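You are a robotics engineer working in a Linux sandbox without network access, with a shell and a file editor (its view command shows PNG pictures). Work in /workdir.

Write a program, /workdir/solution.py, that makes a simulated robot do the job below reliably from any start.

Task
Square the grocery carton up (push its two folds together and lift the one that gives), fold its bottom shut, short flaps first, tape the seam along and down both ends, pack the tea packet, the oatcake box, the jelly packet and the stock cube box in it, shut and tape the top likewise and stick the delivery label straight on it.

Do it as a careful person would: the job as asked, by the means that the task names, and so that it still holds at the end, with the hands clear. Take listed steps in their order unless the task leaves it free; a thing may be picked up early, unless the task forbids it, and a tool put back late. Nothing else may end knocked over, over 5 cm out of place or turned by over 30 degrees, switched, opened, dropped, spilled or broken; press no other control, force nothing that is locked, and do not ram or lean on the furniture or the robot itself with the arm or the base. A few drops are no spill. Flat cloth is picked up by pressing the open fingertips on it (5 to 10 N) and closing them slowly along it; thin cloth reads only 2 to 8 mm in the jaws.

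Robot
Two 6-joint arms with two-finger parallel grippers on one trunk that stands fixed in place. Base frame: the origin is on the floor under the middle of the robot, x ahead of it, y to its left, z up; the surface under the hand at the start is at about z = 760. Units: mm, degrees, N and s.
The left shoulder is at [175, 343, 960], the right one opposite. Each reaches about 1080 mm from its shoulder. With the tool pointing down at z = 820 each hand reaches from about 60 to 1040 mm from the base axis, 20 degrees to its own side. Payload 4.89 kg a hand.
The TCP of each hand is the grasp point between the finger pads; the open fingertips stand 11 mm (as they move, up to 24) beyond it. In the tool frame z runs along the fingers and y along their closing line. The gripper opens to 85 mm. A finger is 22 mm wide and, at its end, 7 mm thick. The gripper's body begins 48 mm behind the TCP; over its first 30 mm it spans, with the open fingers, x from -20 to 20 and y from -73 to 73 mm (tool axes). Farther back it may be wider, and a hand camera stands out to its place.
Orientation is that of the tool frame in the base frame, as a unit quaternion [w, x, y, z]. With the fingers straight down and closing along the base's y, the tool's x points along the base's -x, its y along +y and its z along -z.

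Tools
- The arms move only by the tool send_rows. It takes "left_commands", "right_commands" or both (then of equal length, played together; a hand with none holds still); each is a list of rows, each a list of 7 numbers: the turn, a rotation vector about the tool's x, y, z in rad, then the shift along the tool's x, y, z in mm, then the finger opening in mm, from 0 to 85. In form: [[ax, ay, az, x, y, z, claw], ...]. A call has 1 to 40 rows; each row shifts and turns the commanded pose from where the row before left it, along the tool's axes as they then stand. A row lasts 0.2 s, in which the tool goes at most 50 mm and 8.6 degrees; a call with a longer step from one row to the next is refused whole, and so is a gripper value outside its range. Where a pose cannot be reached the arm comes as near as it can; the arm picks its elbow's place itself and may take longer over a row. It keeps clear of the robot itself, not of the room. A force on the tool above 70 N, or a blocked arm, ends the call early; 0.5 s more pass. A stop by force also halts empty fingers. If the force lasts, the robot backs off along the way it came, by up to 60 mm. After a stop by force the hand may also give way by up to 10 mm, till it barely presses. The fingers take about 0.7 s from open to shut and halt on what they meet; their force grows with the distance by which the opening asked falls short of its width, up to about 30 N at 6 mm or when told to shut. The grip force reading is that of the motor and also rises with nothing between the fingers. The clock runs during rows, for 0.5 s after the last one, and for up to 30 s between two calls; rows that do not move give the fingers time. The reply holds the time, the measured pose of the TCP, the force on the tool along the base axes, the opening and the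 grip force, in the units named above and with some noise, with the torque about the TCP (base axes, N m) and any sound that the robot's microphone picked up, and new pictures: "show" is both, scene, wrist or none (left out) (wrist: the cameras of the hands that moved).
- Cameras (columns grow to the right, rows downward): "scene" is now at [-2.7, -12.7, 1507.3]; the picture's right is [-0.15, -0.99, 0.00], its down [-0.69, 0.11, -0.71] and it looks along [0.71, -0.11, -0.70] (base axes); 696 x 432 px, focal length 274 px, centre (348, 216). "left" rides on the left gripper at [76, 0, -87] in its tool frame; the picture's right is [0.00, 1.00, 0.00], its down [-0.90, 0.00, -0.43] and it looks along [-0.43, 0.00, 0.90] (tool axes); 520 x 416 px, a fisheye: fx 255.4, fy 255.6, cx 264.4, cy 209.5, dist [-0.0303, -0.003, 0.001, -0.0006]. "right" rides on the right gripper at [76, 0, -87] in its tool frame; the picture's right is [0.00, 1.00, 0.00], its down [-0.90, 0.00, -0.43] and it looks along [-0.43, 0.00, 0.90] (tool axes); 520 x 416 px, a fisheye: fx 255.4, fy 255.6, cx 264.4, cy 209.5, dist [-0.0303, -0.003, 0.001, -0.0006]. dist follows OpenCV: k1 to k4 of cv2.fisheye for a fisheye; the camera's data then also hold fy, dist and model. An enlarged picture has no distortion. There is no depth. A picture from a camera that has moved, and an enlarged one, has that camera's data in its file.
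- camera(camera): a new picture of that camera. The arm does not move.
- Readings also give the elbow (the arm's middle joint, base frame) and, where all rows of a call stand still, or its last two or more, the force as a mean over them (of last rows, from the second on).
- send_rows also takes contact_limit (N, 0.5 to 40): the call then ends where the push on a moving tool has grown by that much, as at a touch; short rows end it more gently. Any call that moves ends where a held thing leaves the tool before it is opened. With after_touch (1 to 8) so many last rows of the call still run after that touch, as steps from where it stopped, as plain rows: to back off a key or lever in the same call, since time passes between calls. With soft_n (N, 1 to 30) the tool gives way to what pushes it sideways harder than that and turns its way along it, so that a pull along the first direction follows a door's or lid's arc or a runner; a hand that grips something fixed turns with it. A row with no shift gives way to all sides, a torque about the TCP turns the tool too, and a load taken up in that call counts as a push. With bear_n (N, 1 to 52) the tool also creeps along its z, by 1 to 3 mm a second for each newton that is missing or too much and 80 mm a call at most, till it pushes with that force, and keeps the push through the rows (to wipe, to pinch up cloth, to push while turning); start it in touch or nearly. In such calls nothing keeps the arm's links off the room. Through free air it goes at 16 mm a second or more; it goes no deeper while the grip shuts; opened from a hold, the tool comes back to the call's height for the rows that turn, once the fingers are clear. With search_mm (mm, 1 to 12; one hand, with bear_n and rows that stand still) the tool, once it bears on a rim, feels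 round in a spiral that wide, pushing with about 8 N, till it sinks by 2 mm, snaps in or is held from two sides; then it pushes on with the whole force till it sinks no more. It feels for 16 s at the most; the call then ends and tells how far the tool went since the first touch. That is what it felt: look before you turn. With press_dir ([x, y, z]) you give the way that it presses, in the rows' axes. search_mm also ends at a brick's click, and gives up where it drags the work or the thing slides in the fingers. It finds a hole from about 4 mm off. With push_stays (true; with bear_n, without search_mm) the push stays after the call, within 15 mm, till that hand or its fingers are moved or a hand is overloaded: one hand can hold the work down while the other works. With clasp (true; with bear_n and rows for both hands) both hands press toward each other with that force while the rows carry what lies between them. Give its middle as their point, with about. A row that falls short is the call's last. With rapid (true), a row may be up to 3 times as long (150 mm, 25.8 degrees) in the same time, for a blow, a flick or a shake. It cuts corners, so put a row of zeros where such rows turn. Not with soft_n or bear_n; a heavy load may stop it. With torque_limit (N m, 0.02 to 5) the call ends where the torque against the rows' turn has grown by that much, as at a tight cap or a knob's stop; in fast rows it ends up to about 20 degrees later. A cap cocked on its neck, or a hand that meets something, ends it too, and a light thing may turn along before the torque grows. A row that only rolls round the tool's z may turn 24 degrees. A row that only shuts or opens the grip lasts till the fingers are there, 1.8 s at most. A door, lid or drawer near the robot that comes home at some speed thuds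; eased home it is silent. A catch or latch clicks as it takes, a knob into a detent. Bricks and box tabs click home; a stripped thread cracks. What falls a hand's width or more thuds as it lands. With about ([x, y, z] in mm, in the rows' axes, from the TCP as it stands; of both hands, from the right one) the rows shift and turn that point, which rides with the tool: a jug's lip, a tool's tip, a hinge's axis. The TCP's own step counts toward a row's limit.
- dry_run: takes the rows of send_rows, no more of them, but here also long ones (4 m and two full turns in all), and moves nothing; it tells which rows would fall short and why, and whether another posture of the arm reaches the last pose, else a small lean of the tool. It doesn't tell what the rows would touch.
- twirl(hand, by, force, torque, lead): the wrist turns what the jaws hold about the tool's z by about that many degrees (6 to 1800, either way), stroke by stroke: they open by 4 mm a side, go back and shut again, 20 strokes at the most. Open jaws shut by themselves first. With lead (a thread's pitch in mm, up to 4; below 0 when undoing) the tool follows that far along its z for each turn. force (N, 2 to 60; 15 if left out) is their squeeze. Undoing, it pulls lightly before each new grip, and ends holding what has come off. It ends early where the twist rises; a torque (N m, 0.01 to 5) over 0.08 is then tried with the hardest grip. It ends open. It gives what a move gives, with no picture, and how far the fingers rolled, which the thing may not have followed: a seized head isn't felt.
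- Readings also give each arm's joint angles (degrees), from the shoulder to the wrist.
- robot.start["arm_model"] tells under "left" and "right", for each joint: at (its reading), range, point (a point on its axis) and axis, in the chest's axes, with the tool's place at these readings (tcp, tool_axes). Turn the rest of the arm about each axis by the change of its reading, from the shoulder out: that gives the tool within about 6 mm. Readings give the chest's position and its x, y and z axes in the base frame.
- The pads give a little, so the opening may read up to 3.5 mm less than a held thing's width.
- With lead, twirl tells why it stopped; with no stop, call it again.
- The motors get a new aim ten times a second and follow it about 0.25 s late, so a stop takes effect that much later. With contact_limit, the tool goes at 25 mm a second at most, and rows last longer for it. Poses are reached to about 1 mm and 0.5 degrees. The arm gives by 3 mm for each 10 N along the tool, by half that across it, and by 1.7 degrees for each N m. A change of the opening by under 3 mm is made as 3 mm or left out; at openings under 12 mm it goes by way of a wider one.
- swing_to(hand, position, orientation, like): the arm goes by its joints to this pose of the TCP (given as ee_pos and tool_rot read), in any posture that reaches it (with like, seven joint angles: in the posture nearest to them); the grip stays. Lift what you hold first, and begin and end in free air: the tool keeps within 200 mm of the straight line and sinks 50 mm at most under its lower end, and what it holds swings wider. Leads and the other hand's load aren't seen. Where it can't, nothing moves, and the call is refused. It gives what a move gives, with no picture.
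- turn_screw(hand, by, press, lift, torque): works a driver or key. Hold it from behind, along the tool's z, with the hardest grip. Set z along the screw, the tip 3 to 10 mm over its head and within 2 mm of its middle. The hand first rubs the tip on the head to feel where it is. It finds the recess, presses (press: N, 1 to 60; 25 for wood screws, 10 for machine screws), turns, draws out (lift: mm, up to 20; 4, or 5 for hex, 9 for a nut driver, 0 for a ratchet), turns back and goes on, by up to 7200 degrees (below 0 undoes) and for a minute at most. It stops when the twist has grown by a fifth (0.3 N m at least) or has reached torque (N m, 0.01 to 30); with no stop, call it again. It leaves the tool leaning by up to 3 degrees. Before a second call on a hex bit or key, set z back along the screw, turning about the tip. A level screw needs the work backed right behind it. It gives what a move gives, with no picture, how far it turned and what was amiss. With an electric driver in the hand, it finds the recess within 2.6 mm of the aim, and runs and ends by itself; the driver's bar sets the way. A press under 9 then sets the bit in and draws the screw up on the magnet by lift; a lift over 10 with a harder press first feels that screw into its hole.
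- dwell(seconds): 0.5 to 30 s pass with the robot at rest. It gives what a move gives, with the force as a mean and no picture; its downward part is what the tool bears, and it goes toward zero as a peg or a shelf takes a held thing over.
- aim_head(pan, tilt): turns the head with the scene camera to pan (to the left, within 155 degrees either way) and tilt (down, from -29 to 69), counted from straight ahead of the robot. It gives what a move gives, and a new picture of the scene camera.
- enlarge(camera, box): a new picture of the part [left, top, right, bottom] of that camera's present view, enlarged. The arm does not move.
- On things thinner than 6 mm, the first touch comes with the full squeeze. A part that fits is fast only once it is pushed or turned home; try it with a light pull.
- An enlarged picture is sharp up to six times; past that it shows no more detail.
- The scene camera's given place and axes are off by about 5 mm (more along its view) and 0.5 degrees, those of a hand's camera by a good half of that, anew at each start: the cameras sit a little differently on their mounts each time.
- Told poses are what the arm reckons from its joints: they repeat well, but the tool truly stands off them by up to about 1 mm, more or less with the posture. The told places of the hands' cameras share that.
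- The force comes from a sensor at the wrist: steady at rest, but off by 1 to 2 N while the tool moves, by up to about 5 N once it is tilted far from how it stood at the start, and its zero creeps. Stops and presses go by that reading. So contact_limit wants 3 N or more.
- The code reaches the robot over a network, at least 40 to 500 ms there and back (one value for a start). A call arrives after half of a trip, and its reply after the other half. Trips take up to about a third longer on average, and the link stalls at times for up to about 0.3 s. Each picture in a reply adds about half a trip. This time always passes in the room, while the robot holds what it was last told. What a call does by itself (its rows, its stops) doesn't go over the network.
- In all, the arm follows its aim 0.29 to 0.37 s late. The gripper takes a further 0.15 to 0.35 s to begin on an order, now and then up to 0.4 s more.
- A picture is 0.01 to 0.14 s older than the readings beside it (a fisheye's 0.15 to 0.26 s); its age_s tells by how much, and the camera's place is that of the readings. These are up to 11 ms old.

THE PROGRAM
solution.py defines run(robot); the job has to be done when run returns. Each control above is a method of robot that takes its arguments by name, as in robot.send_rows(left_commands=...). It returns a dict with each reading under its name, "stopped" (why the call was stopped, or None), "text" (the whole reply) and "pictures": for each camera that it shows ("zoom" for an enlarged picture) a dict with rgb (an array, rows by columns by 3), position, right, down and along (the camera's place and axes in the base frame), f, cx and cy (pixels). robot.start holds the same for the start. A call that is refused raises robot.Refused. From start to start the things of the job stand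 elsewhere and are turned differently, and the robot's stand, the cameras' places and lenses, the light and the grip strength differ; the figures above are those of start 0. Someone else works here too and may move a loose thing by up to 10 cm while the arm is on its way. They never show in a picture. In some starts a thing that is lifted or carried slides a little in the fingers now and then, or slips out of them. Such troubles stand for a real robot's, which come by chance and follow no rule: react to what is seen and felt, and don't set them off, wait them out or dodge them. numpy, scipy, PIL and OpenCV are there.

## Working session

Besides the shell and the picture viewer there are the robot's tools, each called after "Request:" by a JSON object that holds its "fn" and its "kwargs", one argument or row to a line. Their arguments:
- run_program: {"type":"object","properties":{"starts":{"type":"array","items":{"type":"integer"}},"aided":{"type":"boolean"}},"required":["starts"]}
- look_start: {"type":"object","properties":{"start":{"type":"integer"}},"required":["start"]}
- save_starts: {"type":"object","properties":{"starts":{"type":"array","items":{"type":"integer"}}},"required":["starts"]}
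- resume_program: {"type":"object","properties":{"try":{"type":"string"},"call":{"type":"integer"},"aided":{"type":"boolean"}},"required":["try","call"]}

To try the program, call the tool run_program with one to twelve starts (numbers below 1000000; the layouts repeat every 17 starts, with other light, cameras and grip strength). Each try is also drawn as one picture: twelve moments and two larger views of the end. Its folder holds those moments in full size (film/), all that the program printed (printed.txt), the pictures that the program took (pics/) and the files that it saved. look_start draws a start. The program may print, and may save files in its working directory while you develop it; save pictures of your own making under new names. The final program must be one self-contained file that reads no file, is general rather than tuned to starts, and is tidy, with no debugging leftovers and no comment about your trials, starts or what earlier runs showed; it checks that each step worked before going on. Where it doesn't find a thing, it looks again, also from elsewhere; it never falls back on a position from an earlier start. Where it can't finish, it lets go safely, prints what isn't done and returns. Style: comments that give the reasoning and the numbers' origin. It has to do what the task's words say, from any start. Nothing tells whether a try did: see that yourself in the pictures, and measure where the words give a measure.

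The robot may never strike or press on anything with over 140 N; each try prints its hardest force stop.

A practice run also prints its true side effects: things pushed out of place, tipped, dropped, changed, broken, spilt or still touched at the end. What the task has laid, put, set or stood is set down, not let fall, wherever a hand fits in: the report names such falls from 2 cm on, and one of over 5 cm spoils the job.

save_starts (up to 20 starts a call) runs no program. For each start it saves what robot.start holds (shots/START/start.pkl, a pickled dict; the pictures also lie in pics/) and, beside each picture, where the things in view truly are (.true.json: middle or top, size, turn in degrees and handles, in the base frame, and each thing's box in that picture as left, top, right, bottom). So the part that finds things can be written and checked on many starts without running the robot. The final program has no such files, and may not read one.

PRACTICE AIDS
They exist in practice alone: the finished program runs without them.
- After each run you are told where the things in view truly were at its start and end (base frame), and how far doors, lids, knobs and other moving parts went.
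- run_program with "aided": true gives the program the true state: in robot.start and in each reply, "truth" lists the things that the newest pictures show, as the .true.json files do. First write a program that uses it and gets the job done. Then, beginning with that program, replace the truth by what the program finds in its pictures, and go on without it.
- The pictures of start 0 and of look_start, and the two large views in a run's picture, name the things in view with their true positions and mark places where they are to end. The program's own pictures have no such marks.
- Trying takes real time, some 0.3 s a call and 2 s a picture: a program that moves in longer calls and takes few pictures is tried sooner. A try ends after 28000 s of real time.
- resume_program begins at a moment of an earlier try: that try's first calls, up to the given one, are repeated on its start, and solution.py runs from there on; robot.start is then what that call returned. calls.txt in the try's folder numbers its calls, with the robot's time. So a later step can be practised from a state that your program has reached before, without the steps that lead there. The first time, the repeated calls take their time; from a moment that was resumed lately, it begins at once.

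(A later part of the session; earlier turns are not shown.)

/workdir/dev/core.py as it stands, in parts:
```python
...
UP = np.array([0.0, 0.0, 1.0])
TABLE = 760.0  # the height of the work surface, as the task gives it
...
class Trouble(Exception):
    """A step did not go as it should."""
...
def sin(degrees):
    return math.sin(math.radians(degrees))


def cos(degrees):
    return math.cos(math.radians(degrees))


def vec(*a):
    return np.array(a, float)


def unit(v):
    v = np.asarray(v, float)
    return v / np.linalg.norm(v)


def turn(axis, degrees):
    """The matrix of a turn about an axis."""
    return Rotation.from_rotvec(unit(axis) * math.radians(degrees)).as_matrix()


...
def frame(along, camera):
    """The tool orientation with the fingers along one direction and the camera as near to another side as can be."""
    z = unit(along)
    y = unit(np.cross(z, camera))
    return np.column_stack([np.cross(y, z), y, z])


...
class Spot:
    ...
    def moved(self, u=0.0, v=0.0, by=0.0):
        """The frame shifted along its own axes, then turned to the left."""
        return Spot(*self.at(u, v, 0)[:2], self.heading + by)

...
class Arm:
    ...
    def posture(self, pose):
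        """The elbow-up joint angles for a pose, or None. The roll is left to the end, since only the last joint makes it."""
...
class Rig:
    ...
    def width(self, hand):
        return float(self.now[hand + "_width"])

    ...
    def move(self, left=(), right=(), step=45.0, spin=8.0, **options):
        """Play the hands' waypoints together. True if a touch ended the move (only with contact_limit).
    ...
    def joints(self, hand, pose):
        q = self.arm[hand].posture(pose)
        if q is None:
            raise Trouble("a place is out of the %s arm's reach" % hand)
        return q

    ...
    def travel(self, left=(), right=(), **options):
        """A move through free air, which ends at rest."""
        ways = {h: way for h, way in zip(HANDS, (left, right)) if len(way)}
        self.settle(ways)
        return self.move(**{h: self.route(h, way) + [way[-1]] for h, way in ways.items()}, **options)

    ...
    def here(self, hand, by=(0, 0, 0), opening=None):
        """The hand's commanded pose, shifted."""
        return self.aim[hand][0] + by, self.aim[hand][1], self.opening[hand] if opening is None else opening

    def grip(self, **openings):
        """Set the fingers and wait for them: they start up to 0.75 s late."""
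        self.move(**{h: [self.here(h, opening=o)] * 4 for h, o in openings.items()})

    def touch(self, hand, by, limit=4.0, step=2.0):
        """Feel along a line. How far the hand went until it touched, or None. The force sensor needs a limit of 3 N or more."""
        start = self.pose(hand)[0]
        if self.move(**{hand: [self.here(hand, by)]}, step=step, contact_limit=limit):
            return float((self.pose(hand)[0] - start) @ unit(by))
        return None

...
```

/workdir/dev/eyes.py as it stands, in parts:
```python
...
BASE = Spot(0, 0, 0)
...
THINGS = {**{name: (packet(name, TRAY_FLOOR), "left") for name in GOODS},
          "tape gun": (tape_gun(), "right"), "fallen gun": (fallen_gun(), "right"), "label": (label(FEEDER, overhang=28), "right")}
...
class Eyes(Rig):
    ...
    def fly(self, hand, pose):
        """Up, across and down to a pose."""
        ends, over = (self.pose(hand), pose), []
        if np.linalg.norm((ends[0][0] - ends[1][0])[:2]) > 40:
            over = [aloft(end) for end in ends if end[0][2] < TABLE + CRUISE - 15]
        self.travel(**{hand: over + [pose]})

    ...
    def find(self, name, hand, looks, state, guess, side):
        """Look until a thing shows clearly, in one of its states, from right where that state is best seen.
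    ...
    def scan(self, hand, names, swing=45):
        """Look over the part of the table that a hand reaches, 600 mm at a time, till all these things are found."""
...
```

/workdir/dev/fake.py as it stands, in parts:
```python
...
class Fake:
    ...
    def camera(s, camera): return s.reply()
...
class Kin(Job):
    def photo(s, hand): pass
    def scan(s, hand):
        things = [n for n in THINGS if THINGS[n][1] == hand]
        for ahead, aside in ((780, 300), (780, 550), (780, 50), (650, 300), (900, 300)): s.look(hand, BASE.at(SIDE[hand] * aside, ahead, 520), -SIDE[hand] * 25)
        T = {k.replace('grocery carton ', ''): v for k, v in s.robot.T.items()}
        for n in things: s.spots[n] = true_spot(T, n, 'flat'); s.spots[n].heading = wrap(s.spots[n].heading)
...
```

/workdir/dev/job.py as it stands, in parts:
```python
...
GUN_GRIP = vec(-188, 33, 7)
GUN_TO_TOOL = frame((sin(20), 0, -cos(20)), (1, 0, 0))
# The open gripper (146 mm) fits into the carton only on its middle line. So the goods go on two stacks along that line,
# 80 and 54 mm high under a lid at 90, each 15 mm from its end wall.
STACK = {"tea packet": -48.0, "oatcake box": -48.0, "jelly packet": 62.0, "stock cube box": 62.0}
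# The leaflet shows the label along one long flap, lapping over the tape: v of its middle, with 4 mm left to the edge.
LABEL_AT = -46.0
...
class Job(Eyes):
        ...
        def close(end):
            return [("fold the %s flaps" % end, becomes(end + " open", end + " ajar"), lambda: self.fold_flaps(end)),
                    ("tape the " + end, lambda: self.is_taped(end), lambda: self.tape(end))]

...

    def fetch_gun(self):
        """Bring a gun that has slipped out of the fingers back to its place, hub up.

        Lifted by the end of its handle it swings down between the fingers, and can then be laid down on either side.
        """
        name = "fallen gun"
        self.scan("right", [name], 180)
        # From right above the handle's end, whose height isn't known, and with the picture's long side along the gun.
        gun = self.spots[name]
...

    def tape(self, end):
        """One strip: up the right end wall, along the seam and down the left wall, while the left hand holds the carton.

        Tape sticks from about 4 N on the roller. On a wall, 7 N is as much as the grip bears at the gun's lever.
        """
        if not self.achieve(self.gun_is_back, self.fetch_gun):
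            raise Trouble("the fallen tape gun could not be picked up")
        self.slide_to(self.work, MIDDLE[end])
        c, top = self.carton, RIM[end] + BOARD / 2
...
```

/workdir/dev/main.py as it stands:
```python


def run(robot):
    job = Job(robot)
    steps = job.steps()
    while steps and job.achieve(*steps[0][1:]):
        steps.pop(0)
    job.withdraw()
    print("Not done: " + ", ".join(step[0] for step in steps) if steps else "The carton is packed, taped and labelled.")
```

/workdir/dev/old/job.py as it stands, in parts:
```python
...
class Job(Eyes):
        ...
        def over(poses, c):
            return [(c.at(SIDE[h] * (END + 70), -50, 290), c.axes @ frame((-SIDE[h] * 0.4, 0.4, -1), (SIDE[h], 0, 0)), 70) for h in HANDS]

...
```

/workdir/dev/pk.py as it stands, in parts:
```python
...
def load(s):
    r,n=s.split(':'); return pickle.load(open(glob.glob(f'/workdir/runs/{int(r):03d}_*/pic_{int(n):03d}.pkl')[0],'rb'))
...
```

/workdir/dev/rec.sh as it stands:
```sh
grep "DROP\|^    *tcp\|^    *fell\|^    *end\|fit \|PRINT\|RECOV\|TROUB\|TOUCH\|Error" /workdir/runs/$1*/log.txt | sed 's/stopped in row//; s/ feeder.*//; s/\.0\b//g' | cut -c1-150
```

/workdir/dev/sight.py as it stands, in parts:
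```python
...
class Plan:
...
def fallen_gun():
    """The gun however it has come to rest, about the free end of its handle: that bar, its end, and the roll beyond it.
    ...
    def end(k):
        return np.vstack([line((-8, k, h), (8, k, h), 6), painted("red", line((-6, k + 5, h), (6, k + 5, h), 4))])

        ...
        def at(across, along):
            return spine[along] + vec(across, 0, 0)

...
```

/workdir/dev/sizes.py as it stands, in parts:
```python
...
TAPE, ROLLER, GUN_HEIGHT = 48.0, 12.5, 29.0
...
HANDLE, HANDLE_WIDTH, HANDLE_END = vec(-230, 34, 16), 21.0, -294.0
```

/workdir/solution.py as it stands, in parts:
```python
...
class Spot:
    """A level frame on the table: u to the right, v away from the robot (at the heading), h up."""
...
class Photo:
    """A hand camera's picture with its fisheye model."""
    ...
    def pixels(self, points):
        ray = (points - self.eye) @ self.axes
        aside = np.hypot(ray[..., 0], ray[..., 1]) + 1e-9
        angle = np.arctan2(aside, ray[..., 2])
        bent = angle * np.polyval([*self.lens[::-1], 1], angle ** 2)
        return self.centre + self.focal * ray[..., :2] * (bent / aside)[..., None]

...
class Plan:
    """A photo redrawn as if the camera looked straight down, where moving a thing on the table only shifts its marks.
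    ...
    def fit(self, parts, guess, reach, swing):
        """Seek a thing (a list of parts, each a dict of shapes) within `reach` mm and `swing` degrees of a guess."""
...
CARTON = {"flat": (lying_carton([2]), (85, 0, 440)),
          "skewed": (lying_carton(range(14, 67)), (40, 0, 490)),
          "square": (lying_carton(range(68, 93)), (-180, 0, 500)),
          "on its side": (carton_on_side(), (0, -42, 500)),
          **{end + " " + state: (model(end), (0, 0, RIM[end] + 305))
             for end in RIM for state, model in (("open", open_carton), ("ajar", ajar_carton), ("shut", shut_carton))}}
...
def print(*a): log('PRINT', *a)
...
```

```bash
cd /workdir/dev; python3 - <<'E'
s=open('job.py').read()
a=s.index('    def fetch_gun(self):')
b=s.index('    def tape(self, end):')
new='''    def grip_fallen_gun(self):
        """Find the gun however it lies, and grip it near the end of its handle. Gives that place, headed for the nose."""
        name = "fallen gun"
        self.scan("right", [name], 180)
        # From right above the handle's end, whose height isn't known, and with the picture's long side along the gun.
        rough, looks = self.spots[name], {name: (fallen_gun(), (0, 0, 400))}
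        gun, (wide, end, lie), *_ = self.find(name, "right", looks, name, rough, rough.heading % 180 - 90)[1]
        gun = gun.moved(v=end + GUN_STUB)
        # Straight down suits any height of the handle; aslant, the fingers get under what overhangs it, or farther out.
        for along in (-UP, unit(gun.V * 0.6 - UP), unit(BASE.V * 0.4 - UP)):
            # The side that faces the camera will be laid on the table, so that has to be the steel plate.
            place, R = gun.at(0, 0, 0) - along * 150, frame(along, gun.V if lie == "plate up" else -gun.V)
            if any(self.arm["right"].posture((place + along * by, R)) is None for by in (0, 140)):
                continue
            roll = self.joints("right", (place, R))[5]
            R = turn(UP, roll - np.clip(roll, -171, 171)) @ R
            self.fly("right", (place, R, wide + 20))
            # In to what the handle lies on, and back by more than the fingertips advance as they close.
            self.touch("right", along * 140, 4, 5)
            self.move(right=[self.here("right", -along * 6)])
            self.grip(right=0)
            if HANDLE_WIDTH - 4 < self.width("right") < 2 * HANDLE_WIDTH:
                return gun
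            self.grip(right=wide + 20)
            self.move(right=[(place, R)], step=15)
        raise Trouble("the tape gun's handle is not between the fingers")

    def fetch_gun(self):
        """Bring a gun that has slipped out of the fingers back to its place, hub up.

        Lifted by the end of its handle it swings down between the fingers, and can then be laid down on either side.
        """
        gun, radius = self.grip_fallen_gun(), -HANDLE_END - GUN_STUB
        # The roller's place, less the 15 mm by which the fingertips are ahead of the TCP as the gun is laid down.
        rest = self.spots["tape gun"].moved(v=-HANDLE[0] - 15)

        def lay(angle, lift=0.0):
            """The handle's end on its arc about the roller's place, from upright at 0 degrees to lying at 90.

            The fingers point nearly level at first, which swings the nose over to the side away from the camera.
            """
            pitch = np.interp(angle, [45, 90], [80, 20])
            return (rest.at(0, -radius * sin(angle), GUN_HEIGHT + radius * cos(angle) + lift),
                    rest.axes @ frame((0, sin(pitch), -cos(pitch)), (0, -1, -1)))

        self.carries["right"], self.taken["right"] = "fallen gun", (*lay(90), 56)
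        # Up on an arc about the roller, so that it doesn't drag, and across with the nose above the feeder and the goods.
        # That high, the arm reaches 880 mm ahead with a lean of 20 degrees.
        self.move(right=[self.here("right", radius * (gun.V * (1 - cos(a)) + UP * sin(a))) for a in (15, 30, 45)], step=15)
        (x, y, _), R = self.aim["right"]
        high = [(vec(min(x, 880), y, TABLE + 400), frame((sin(20), 0, -cos(20)), camera)) for camera in (R[:, 0], -rest.V)]
        self.travel(right=[*high, lay(10, 60), lay(10)], step=25)
        self.move(right=[lay(a) for a in range(10, 81, 5)], step=15)
        # Twice the gun's weight, so that the touch doesn't end where the table only begins to take it over.
        self.touch("right", -UP * 70, 9, 3)
        # The handle is half as thick again as it is wide, which shows a gun on edge. It balances so up to 24 degrees:
        # tip it by 45, away from the feeder. If that leaves it plate up, the next try turns it over.
        if self.width("right") > 1.25 * HANDLE_WIDTH:
            p, R, _ = self.here("right", UP * 20)
            self.move(right=[(p, R), (p, turn(rest.V, -45) @ R)], step=5, spin=4)
        del self.carries["right"]
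        self.grip(right=56)
        self.move(right=[self.here("right", -self.aim["right"][1][:, 2] * 100)], step=15)

'''
s=s[:a]+new+s[b:]
s=s.replace('''GUN_TO_TOOL = frame((sin(20), 0, -cos(20)), (1, 0, 0))
''','''GUN_TO_TOOL = frame((sin(20), 0, -cos(20)), (1, 0, 0))
# A fallen gun is taken this far from its handle's end. It creeps outwards as it swings down, so the stub is as long as
# still passes under the palm: 48 mm, less half of the handle's thickness.
GUN_STUB = 34.0
''')
open('job.py','w').write(s)
f=open('fake.py').read()
f=f.replace("    def scan(s, hand):\n        things = [n for n in THINGS if THINGS[n][1] == hand]\n","    def scan(s, hand, things, swing=45):\n")
open('fake.py','w').write(f)
E
awk 'length>140{print FILENAME": "FNR": "length}' job.py; python3 fake.py 0 7 2>&1 | tail -30; ./mk.sh core.py sizes.py sight.py eyes.py job.py main.py; python3 -m pyflakes ../solution.py 2>&1 | head; mkdir -p old/v7; cp core.py sizes.py sight.py eyes.py job.py main.py old/v7/; diff ../runs/050_start5004/solution.py ../solution.py | grep -c '^[<>]'
```

```text
0 calls 395 rows 4947 work (698.5, -40.0, 30.0 deg)
7 calls 388 rows 4860 work (742.0, -40.0, 30.0 deg)
scan:104<survey:933                        left elbow             27  [0, 7]
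scan:104<survey:935                        right elbow            27  [0, 7]
touch:295<open_tube:973                    right gun2              7 knuckle [0]
touch:295<open_tube:977                    right gun2              7 knuckle [0]
open_tube:995<<module>:132                 left goods             11 cam [0]
open_tube:1002<<module>:132                left goods             11 cam [0]
see_carton:780<<module>:132                left elbow             27  [0]
rest:728<overbend:1022                     left elbow             27  [0]
grip:290<take_gun:1278                     right handle           12 knuckle [0, 7]
take_gun:1286<tape:1369                    right table             8 roll [0, 7]
touch:295<put_back:925                     right table            -2 roll [0, 7]
see_carton:780<<module>:132                look short flat       -15  [7]
see_carton:780<<module>:132                look short skewed     -60  [7]
fold_flaps:1218<<module>:132               right elbow            27  [7]
see_carton:780<is_packed:122               left elbow             21  [7]
pack:1469<pack:123                         left elbow             25  [7]
touch:295<pack:1470                        left elbow             25  [7]
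grip:290<pack:1473                         left elbow             28  [7]
pack:1477<pack:123                         left elbow             27  [7]
python3.13: No module named pyflakes
134
```

```bash
cd /workdir; diff runs/050_start5004/solution.py solution.py | grep -v '^> ' | head -70
```

```text
353c353
< HANDLE, HANDLE_WIDTH = vec(-230, 34, 16), 21.0
---
494c494
<         few = [dict(list(part.items())[::2 if len(part) > 2 else 1]) for part in parts]
---
630a631,653
670c693
<           "tape gun": (tape_gun(), "right"), "label": (label(FEEDER, overhang=28), "right")}
---
761,763c784,786
<     def scan(self, hand):
<         """Look over the part of the table that a hand reaches, 600 mm at a time, till all its things are found."""
<         things = {name: parts for name, (parts, user) in THINGS.items() if user == hand}
---
767,768c790,791
<             for name in things.keys() - self.spots.keys():
<                 seen = plan.fit(things[name], middle, 300, 45)
---
771c794,795
<             if things.keys() <= self.spots.keys():
---
773c797
<         raise Trouble("nowhere to be seen: " + ", ".join(things.keys() - self.spots.keys()))
---
804a829,831
821c848
<         self.gun_rest = None  # the same in the base frame, as it lay
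---
833a861
838c866
<                 *close("bottom"),
---
844c872
<                 ("stick the label on", self.is_labelled, self.stick_label)]
---
898c926,927
<         del self.carries[hand]
---
904c933
<         self.scan("left")
---
906c935
<         self.scan("right")
---
1259a1289,1359
1264a1365,1366
```

Request:
{"fn": "run_program", "kwargs": {
  "starts": [5004]
}}

```text
start 5004: the program ran to its end; ended at 1548 s after 540 calls; force stops 0; side effects: none; picture: runs/064_start5004/film.png
truly, at the start (base frame, mm): grocery carton middle [742.0, 72.0, 762.0], turned -91.0 degrees; tea packet middle [651.0, 322.0, 784.0], turned -91.0 degrees; grocery carton inside top [698.0, 73.0, 848.0], turned -91.0 degrees; oatcake box middle [730.0, 319.0, 784.0], turned -95.0 degrees; jelly packet middle [809.0, 315.0, 778.0], turned -92.0 degrees; stock cube box middle [888.0, 311.0, 777.0], turned -96.0 degrees; delivery label middle [718.0, -482.0, 835.0], turned -85.0 degrees; grocery carton back bottom flap middle [646.0, -97.0, 772.0], turned to 0.0 degrees (shut 90.0, open 0.0); grocery tray middle [770.0, 317.0, 766.0], turned -93.0 degrees; grocery carton back wall middle [740.0, -98.0, 772.0], turned to 178.0 degrees (shut 90.0, open 0.0); grocery carton front bottom flap middle [648.0, 73.0, 762.0], turned to 0.0 degrees (shut 90.0, open 0.0); grocery carton left bottom flap middle [653.0, 108.0, 769.0], turned to 0.0 degrees (shut 90.0, open 0.0); grocery carton left wall middle [743.0, 107.0, 769.0], turned to 2.0 degrees (shut 90.0, open 0.0); grocery carton back top flap middle [834.0, -99.0, 772.0], turned to 0.0 degrees (shut 90.0, open 0.0); red tape gun middle [758.0, -326.0, 789.0], turned -1.0 degrees; grocery carton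 left top flap middle [832.0, 106.0, 769.0], turned to 0.0 degrees (shut 90.0, open 0.0)
truly, at the end (base frame, mm): grocery carton middle [789.0, 2.0, 812.0], turned -60.0 degrees; delivery label middle [676.0, -65.0, 865.0], turned 31.0 degrees; label feeder middle [744.0, -479.0, 797.0], turned -85.0 degrees; red tape gun middle [759.0, -328.0, 789.0], turned 3.0 degrees; grocery tray middle [770.0, 317.0, 766.0], turned -93.0 degrees; grocery carton right top flap middle [753.0, -111.0, 859.0], turned to 89.9 degrees (shut 90.0, open 0.0); grocery carton back top flap middle [678.0, -65.0, 863.0], turned to 90.1 degrees (shut 90.0, open 0.0); grocery carton back wall middle [640.0, -87.0, 812.0], turned to 91.3 degrees (shut 90.0, open 0.0); grocery carton right wall middle [775.0, -148.0, 812.0], turned to 88.7 degrees (shut 90.0, open 0.0)
truly, parts that move: grocery carton back bottom flap turns from 90 (shut) to 0 (open) degrees: 0 at the start, -0.3 to 90.3 on the way, 90 at the end; grocery carton back wall turns from 90 (shut) to 0 (open) degrees: 178 at the start, 45 to 178 on the way, 91.3 at the end; grocery carton front bottom flap turns from 90 (shut) to 0 (open) degrees: 0 at the start, 0 to 90.3 on the way, 90 at the end; grocery carton left bottom flap turns from 90 (shut) to 0 (open) degrees: 0 at the start, -0.3 to 96.6 on the way, 89.7 at the end; grocery carton left wall turns from 90 (shut) to 0 (open) degrees: 2 at the start, 2 to 135 on the way, 88.7 at the end; grocery carton back top flap turns from 90 (shut) to 0 (open) degrees: 0 at the start, -0.4 to 90.3 on the way, 90.1 at the end; grocery carton left top flap turns from 90 (shut) to 0 (open) degrees: 0 at the start, 0 to 95.4 on the way, 89.9 at the end; grocery carton front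 top flap turns from 90 (shut) to 0 (open) degrees: 0 at the start, -0.2 to 90.3 on the way, 90.2 at the end
Trouble: a finger did not reach the table beside the carton's fold
The carton is packed, taped and labelled.
```

```bash
cd /workdir; cat runs/064_start5004/printed.txt; cmp solution.py runs/064_start5004/solution.py && echo same; ls runs | tail -3; ls runs/064_start5004/film; head -60 runs/064_start5004/calls.txt | tr '\n' ';' | cut -c1-1500
```

```text
Trouble: a finger did not reach the table beside the carton's fold
The carton is packed, taped and labelled.
same
062_start5004
063_start5004
064_start5004
00_0s.png
01_43s.png
02_100s.png
03_154s.png
04_232s.png
05_341s.png
06_535s.png
07_741s.png
08_920s.png
09_1076s.png
10_1331s.png
11_1548s.png
1 3.3 s send_rows;2 8.2 s send_rows;3 9.1 s send_rows;4 9.2 s camera;5 15.0 s send_rows;6 15.9 s send_rows;7 16.0 s camera;8 20.6 s send_rows;9 21.5 s send_rows;10 21.6 s camera;11 27.2 s send_rows;12 28.1 s send_rows;13 28.2 s camera;14 36.9 s send_rows;15 37.8 s send_rows;16 37.9 s camera;17 43.3 s send_rows;18 48.2 s send_rows;19 49.1 s send_rows;20 49.3 s camera;21 59.3 s send_rows;22 60.2 s send_rows;23 60.3 s camera;24 65.2 s send_rows;25 66.1 s send_rows;26 66.2 s camera;27 71.8 s send_rows;28 72.7 s send_rows;29 72.8 s camera;30 81.6 s send_rows;31 82.5 s send_rows;32 82.5 s camera;33 88.0 s send_rows;34 93.7 s send_rows;35 94.6 s send_rows;36 94.7 s camera;37 100.0 s send_rows;38 100.8 s send_rows;39 100.9 s camera;40 111.1 s send_rows;41 113.5 s send_rows;42 115.7 s send_rows;43 118.0 s send_rows;44 119.5 s send_rows;45 122.8 s send_rows;46 129.3 s send_rows;47 130.2 s send_rows;48 130.3 s camera;49 138.3 s send_rows;50 142.4 s send_rows;51 143.5 s send_rows;52 146.3 s send_rows;53 148.8 s send_rows;54 150.7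 s send_rows;55 152.6 s send_rows;56 154.5 s send_rows;57 159.4 s send_rows;58 165.1 s send_rows;59 166.0 s send_rows;60 166.1 s camera;
```

View /workdir/runs/064_start5004/film.png

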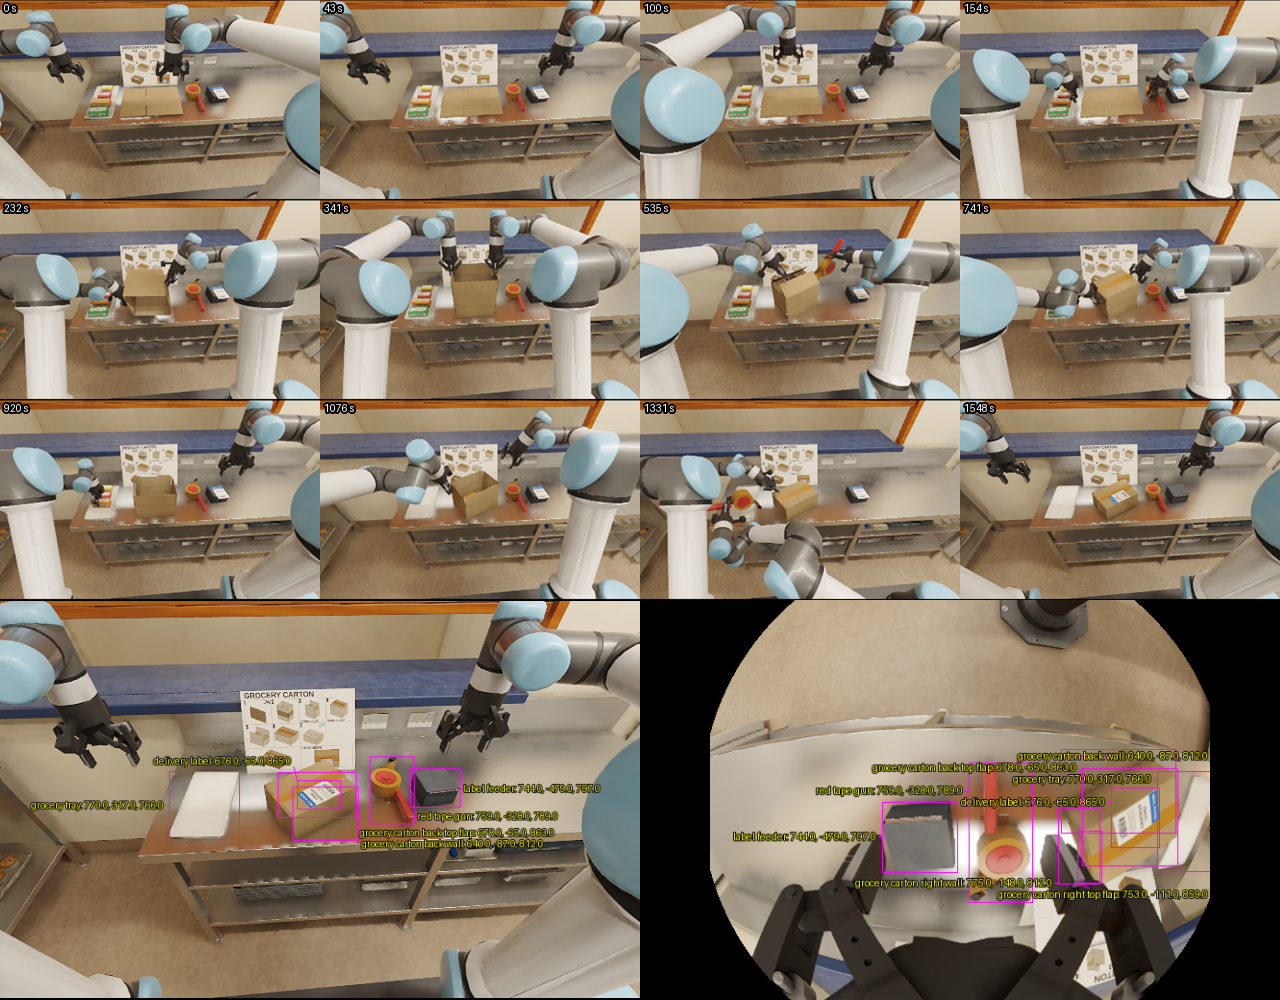

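```bash
cd /workdir; for d in runs/050_*; do echo "$d: $(cat $d/printed.txt | tr '\n' '|')"; done; sed -n '38,52p' runs/050_start5004/calls.txt | tr '\n' ';'; echo; grep -l "did not reach the table" runs/*/log.txt runs/*/printed.txt; for d in runs/049_* runs/048_*; do grep -h "touch:2[0-9]*<open_tube" $d/log.txt | head -2 | sed 's/stopped in row//' | cut -c1-120; done; ls runs/064_start5004/pics | head -20
```

```text
runs/050_start123463: The carton is packed, taped and labelled.|
runs/050_start456794: Trouble: the carton slipped out of the fingers|The carton is packed, taped and labelled.|
runs/050_start5001: The carton is packed, taped and labelled.|
runs/050_start5004: Trouble: the tape gun slipped out of the fingers|Trouble: the tape gun is nowhere to be seen|Trouble: the tape gun is nowhere to be seen|Trouble: the tape gun is nowhere to be seen|Not done: tape the top, stick the label on|
runs/050_start5006: The carton is packed, taped and labelled.|
runs/050_start5008: The carton is packed, taped and labelled.|
runs/050_start5009: The carton is packed, taped and labelled.|
runs/050_start5011: The carton is packed, taped and labelled.|
runs/050_start5013: The carton is packed, taped and labelled.|
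runs/050_start5014: The carton is packed, taped and labelled.|
runs/050_start70006: Trouble: the carton slipped out of the fingers|Trouble: the tape gun has turned too far in the fingers|The carton is packed, taped and labelled.|
runs/050_start987654: The carton is packed, taped and labelled.|
38 100.4 s send_rows;39 100.5 s camera;40 110.6 s send_rows;41 113.1 s send_rows;42 115.2 s send_rows;43 117.5 s send_rows;44 119.0 s send_rows;45 122.3 s send_rows;46 128.8 s send_rows;47 129.7 s send_rows;48 129.8 s camera;49 137.8 s send_rows;50 141.9 s send_rows;51 143.0 s send_rows;52 145.9 s send_rows;
runs/064_start5004/printed.txt
43 t117 touch:275<open_tube:877 |l 794,124,785 e-0.0,-0.5,4.2 F-0.1,0.3,1.6 w30  11 (left hand): TOUCH
44 t120 touch:275<open_tube:877 |r 738,-329,786 e-0.1,0.0,4.7 F-0.2,0.4,1.1 w30  11 (right hand): TOUCH
49 t157 touch:275<open_tube:877 |l 735,147,784 e-0.2,0.2,3.6 F0.1,-0.4,1.1 w30  11 (left hand): TOUCH
50 t160 touch:275<open_tube:877 |r 692,-308,786 e0.2,0.1,3.7 F-0.3,1.2,0.5 w30  11 (right hand): TOUCH
40 t118 touch:275<open_tube:877 |l 718,214,785 e0.1,0.2,4.2 F-0.5,-0.1,1.2 w30  11 (left hand): TOUCH
41 t120 touch:275<open_tube:877 |r 711,-243,786 e0.1,0.1,4.4 F2.3,-0.5,0.6 w30  11 (right hand): TOUCH
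40 t117 touch:275<open_tube:877 |l 744,204,784 e0.4,-0.1,3.8 F-0.5,0.3,1.6 w30  11 (left hand): TOUCH
41 t120 touch:275<open_tube:877 |r 670,-248,786 e-0.1,0.1,3.8 F0.7,1.4,0.4 w30  11 (right hand): TOUCH
43 t133 touch:275<open_tube:877 |l 802,118,785 e-0.0,0.3,4.4 F0.8,0.1,1.5 w30  11 (left hand): TOUCH
44 t136 touch:275<open_tube:877 |r 727,-333,786 e0.5,0.0,3.4 F0.9,0.0,1.5 w30  11 (right hand): TOUCH
40 t121 touch:275<open_tube:877 |l 729,134,784 e-0.1,-0.3,3.1 F-1.1,0.2,0.6 w30  11 (left hand): TOUCH
41 t124 touch:275<open_tube:877 |r 707,-323,786 e0.3,-0.1,4.4 F-1.0,0.0,0.2 w30  11 (right hand): TOUCH
52 t150 touch:275<open_tube:877 |l 728,215,785 e0.7,-0.5,4.2 F0.6,0.8,1.5 w30  11 (left hand): TOUCH
53 t152 touch:275<open_tube:877 |r 691,-241,786 e-0.2,0.0,3.8 F-1.6,-0.1,-0.2 w30  11 (right hand): TOUCH
43 t126 touch:275<open_tube:877 |l 804,120,784 e0.1,0.2,3.8 F-0.3,0.5,1.4 w30  11 (left hand): TOUCH
44 t129 touch:275<open_tube:877 |r 726,-332,787 e-0.2,0.0,4.9 F-0.4,-0.1,0.4 w30  11 (right hand): TOUCH
40 t120 touch:275<open_tube:877 |l 718,142,784 e0.2,-0.3,3.8 F-0.3,-0.3,1.3 w30  11 (left hand): TOUCH
41 t123 touch:275<open_tube:877 |r 712,-315,786 e0.2,-0.4,3.6 F-0.2,0.8,2.6 w30  11 (right hand): TOUCH
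43 t136 touch:275<open_tube:877 |l 744,195,785 e0.3,-0.4,4.0 F0.0,0.1,0.8 w30  11 (left hand): TOUCH
44 t139 touch:275<open_tube:877 |r 658,-255,786 e0.0,0.3,3.8 F0.6,0.5,0.7 w30  11 (right hand): TOUCH
49 t147 touch:275<open_tube:877 |l 719,214,785 e0.4,-0.2,4.3 F0.6,-0.1,0.5 w30  11 (left hand): TOUCH
50 t150 touch:275<open_tube:877 |r 711,-243,787 e0.1,-0.1,4.4 F1.5,-0.1,0.9 w30  11 (right hand): TOUCH
40 t127 touch:275<open_tube:877 |l 716,214,784 e0.3,0.1,3.9 F-0.7,0.5,1.0 w30  11 (left hand): TOUCH
41 t130 touch:275<open_tube:877 |r 713,-243,786 e-0.4,0.2,3.9 F0.1,1.6,1.3 w30  11 (right hand): TOUCH
49 t147 touch:275<open_tube:877 |l 739,222,784 e0.1,0.2,3.9 F-0.5,-0.3,0.6 w30  11 (left hand): TOUCH
50 t150 touch:275<open_tube:877 |r 669,-232,786 e0.0,-0.1,3.8 F-0.2,-0.1,0.9 w29  11 (right hand): TOUCH
40 t118 touch:275<open_tube:877 |l 714,138,785 e0.1,0.1,4.1 F-0.3,0.1,0.5 w30  11 (left hand): TOUCH
41 t121 touch:275<open_tube:877 |r 697,-320,786 e0.3,-0.1,4.0 F-0.3,-0.2,0.7 w30  11 (right hand): TOUCH
43 t119 touch:275<open_tube:877 |l 744,196,785 e-0.6,-0.8,4.4 F-0.7,0.7,1.7 w30  11 (left hand): TOUCH
44 t122 touch:275<open_tube:877 |r 660,-253,786 e0.1,-0.1,4.7 F0.4,0.7,1.1 w30  11 (right hand): TOUCH
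40 t121 touch:275<open_tube:877 |l 717,213,784 e-0.4,-0.4,3.8 F-0.3,0.0,1.3 w30  11 (left hand): TOUCH
41 t124 touch:275<open_tube:877 |r 712,-244,786 e0.1,-0.1,4.2 F1.4,-1.0,0.0 w30  11 (right hand): TOUCH
40 t123 touch:275<open_tube:877 |l 718,214,785 e0.1,-0.0,4.5 F-0.3,0.3,0.7 w30  11 (left hand): TOUCH
41 t126 touch:275<open_tube:877 |r 713,-243,786 e0.0,0.0,4.0 F-0.7,0.4,0.3 w30  11 (right hand): TOUCH
40 t111 touch:275<open_tube:877 |l 717,214,785 e-0.4,0.6,4.1 F0.8,0.0,1.1 w30  11 (left hand): TOUCH
41 t114 touch:275<open_tube:877 |r 713,-244,786 e0.1,-0.1,3.8 F0.1,0.0,2.2 w30  11 (right hand): TOUCH
40 t111 touch:275<open_tube:877 |l 718,213,784 e-0.6,-0.5,2.9 F0.5,0.1,0.9 w30  11 (left hand): TOUCH
41 t113 touch:275<open_tube:877 |r 712,-245,786 e0.0,-1.0,4.2 F-0.5,1.6,0.8 w30  11 (right hand): TOUCH
40 t121 touch:275<open_tube:877 |l 789,142,786 e-0.4,0.0,5.1 F0.0,-0.2,0.9 w30  11 (left hand): TOUCH
41 t124 touch:275<open_tube:877 |r 784,-316,786 e0.3,-0.1,4.3 F-0.3,-0.9,0.9 w30  11 (right hand): TOUCH
000_left.json
000_left.png
000_right.json
000_right.png
000_scene.json
000_scene.png
005_left.json
005_left.png
009_left.json
009_left.png
013_left.json
013_left.png
017_left.json
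017_left.png
021_left.json
021_left.png
027_right.json
027_right.png
031_right.json
031_right.png
```

```bash
cd /workdir; sed -n '49,72p' runs/064_start5004/calls.txt | tr '\n' ';'; echo; sed -n '49,60p' runs/050_start5004/calls.txt | tr '\n' ';'; echo; ls runs/064_start5004/pics | grep left.png | sed -n 6,12p; cat runs/064_start5004/pics/005_left.json | head -c 900; echo; grep -h -A4 "SEEN carton flat" runs/049_*/log.txt | grep "SEEN carton flat" | cut -c1-80; grep -h "touch:275<open_tube:88" runs/049_*/log.txt | cut -c1-140 | head -12
```

```text
49 138.3 s send_rows;50 142.4 s send_rows;51 143.5 s send_rows;52 146.3 s send_rows;53 148.8 s send_rows;54 150.7 s send_rows;55 152.6 s send_rows;56 154.5 s send_rows;57 159.4 s send_rows;58 165.1 s send_rows;59 166.0 s send_rows;60 166.1 s camera;61 176.6 s send_rows;62 179.0 s send_rows;63 181.1 s send_rows;64 183.4 s send_rows;65 184.9 s send_rows;66 188.2 s send_rows;67 194.7 s send_rows;68 195.6 s send_rows;69 195.7 s camera;70 203.7 s send_rows;71 207.8 s send_rows;72 208.8 s send_rows;
49 137.8 s send_rows;50 141.9 s send_rows;51 143.0 s send_rows;52 145.9 s send_rows;53 148.8 s send_rows;54 151.5 s send_rows;55 152.8 s send_rows;56 157.1 s send_rows;57 166.2 s send_rows;58 169.5 s send_rows;59 172.2 s send_rows;60 174.2 s send_rows;
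021_left.png
049_left.png
053_left.png
065_left.png
081_left.png
092_left.png
112_left.png
{"position": [780.2, 300.5, 1280.4], "right": [0.421, -0.9071, -0.0007], "down": [-0.8548, -0.397, 0.3343], "along": [-0.3035, -0.1402, -0.9424], "f": 255.4, "cx": 264.4, "cy": 209.5, "fy": 255.6, "dist": [-0.0303, -0.003, 0.001, -0.0006], "model": "fisheye", "age_s": 0.202}
   SEEN carton flat err -2.1,0.5 -0.1
   SEEN carton flat err -3.6,-0.2 0.2
   SEEN carton flat err -3.4,0.1 -0.4
   SEEN carton flat err -1.5,0.7 0.2
   SEEN carton flat err -1.2,-0.6 -0.3
   SEEN carton flat err -2.6,1.5 0.4
   SEEN carton flat err -1.9,1.0 0.1
   SEEN carton flat err -3.0,1.1 0.3
   SEEN carton flat err -2.8,-0.3 0.6
   SEEN carton flat err -4.0,1.9 0.2
   SEEN carton flat err -1.3,0.5 0.4
   SEEN carton flat err 0.9,0.0 0.1
   SEEN carton flat err -3.9,1.4 0.0
   SEEN carton flat err -4.0,1.3 0.0
   SEEN carton flat err -2.9,-0.1 0.7
45 t123 touch:275<open_tube:880 |r 740,-314,787 e-1.2,-15.2,0.3 F-0.1,-0.2,-0.7 w30 stopped in row 10 (right hand): TOUCH
51 t163 touch:275<open_tube:880 |r 693,-292,786 e-1.4,-13.7,0.4 F-0.5,0.4,-0.4 w30 stopped in row 11 (right hand): TOUCH
42 t123 touch:275<open_tube:880 |r 712,-227,786 e0.3,-14.1,0.4 F1.5,-1.0,0.2 w30 stopped in row 11 (right hand): TOUCH
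42 t122 touch:275<open_tube:880 |r 673,-231,786 e-1.4,-12.8,0.3 F0.0,-0.6,-0.5 w30 stopped in row 12 (right hand): TOUCH
45 t139 touch:275<open_tube:880 |r 729,-317,786 e-2.5,-13.9,0.4 F0.1,-0.5,0.7 w30 stopped in row 11 (right hand): TOUCH
42 t126 touch:275<open_tube:880 |r 708,-307,786 e-0.6,-14.2,0.2 F-0.7,-0.3,-0.4 w30 stopped in row 11 (right hand): TOUCH
54 t155 touch:275<open_tube:880 |r 693,-224,786 e-0.4,-13.6,0.1 F-0.7,-0.4,0.7 w30 stopped in row 11 (right hand): TOUCH
45 t132 touch:275<open_tube:880 |r 729,-316,787 e-2.2,-13.4,0.3 F-0.4,-1.5,-0.2 w30 stopped in row 11 (right hand): TOUCH
42 t126 touch:275<open_tube:880 |r 712,-300,786 e-0.4,-14.8,0.4 F-0.4,-0.5,1.0 w30 stopped in row 11 (right hand): TOUCH
45 t142 touch:275<open_tube:880 |r 660,-239,786 e-2.7,-14.1,0.0 F0.6,-0.8,-0.2 w30 stopped in row 11 (right hand): TOUCH
51 t152 touch:275<open_tube:880 |r 712,-227,787 e-0.0,-13.9,0.2 F1.3,-1.9,-0.8 w30 stopped in row 11 (right hand): TOUCH
42 t133 touch:275<open_tube:880 |r 714,-228,786 e0.4,-14.5,0.3 F0.1,0.0,0.6 w30 stopped in row 10 (right hand): TOUCH
```

```bash
cd /workdir; ls runs/064_start5004/pics | grep png | head -24 | tr '\n' ' '; cat > /tmp/f.py <<'E'
import json, sys
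exec(open('/workdir/solution.py').read())
from PIL import Image, ImageDraw
ims=[]
for run,names in (('064_start5004',sys.argv[1:]),):
  for n in names:
    f=f'/workdir/runs/{run}/pics/{n}_left'; d=json.load(open(f+'.json')); d['rgb']=np.array(Image.open(f+'.png').convert('RGB'))
    ph=Photo(d,np.zeros(3)); pl=Plan(ph); s=pl.fit(CARTON['flat'][0],Spot(742,72,0),110,24)
    print(n,ph.eye,'%.1f %.1f %.1f'%(s.spot.x,s.spot.y,s.spot.heading),s[2:])
    im=Image.fromarray(d['rgb']).resize((1560,1248),Image.BICUBIC); D=ImageDraw.Draw(im); m=CARTON['flat'][0][0][2]; m=m[m[:,6]<0]
    for x,y in (ph.pixels(s.spot.at(0,0,0)+m[:,:3]@s.spot.axes.T)+.5)*3: D.ellipse([x-2,y-2,x+2,y+2],fill='cyan')
    ims.append(im.crop((200,0,1360,760)))
M=Image.new('RGB',(1160,760*len(ims)))
for i,im in enumerate(ims): M.paste(im,(0,760*i))
M.save('/tmp/m.png')
E
python3 /tmp/f.py 049 053 065 081
```

```text
000_left.png 000_right.png 000_scene.png 005_left.png 009_left.png 013_left.png 017_left.png 021_left.png 027_right.png 031_right.png 035_right.png 039_right.png 043_right.png 049_left.png 053_left.png 065_left.png 081_left.png 092_left.png 112_left.png 115_left.png 132_left.png 135_left.png 151_left.png 155_left.png 049 [ 773.4  -17.6 1201.9] 745.2 71.5 -0.5 (np.float32(0.64670753), np.float32(1.0))
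053 [ 742.2  -10.7 1200.1] 744.7 71.5 -0.5 (np.float32(0.64936143), np.float32(1.0))
065 [ 741.4  -14.7 1199.9] 745.2 69.8 -0.5 (np.float32(0.6522736), np.float32(1.0))
081 [ 744.3  -14.9 1198.8] 744.7 70.4 -0.3 (np.float32(0.6439239), np.float32(1.0))
```

```bash
cd /workdir; cat dev/core.py dev/sizes.py dev/sight.py dev/eyes.py dev/job.py dev/main.py | cmp - solution.py && echo final-build; grep -n -i "open(\|pickle\|truth\|trial\|run 0" solution.py | head
```

```text
final-build
```

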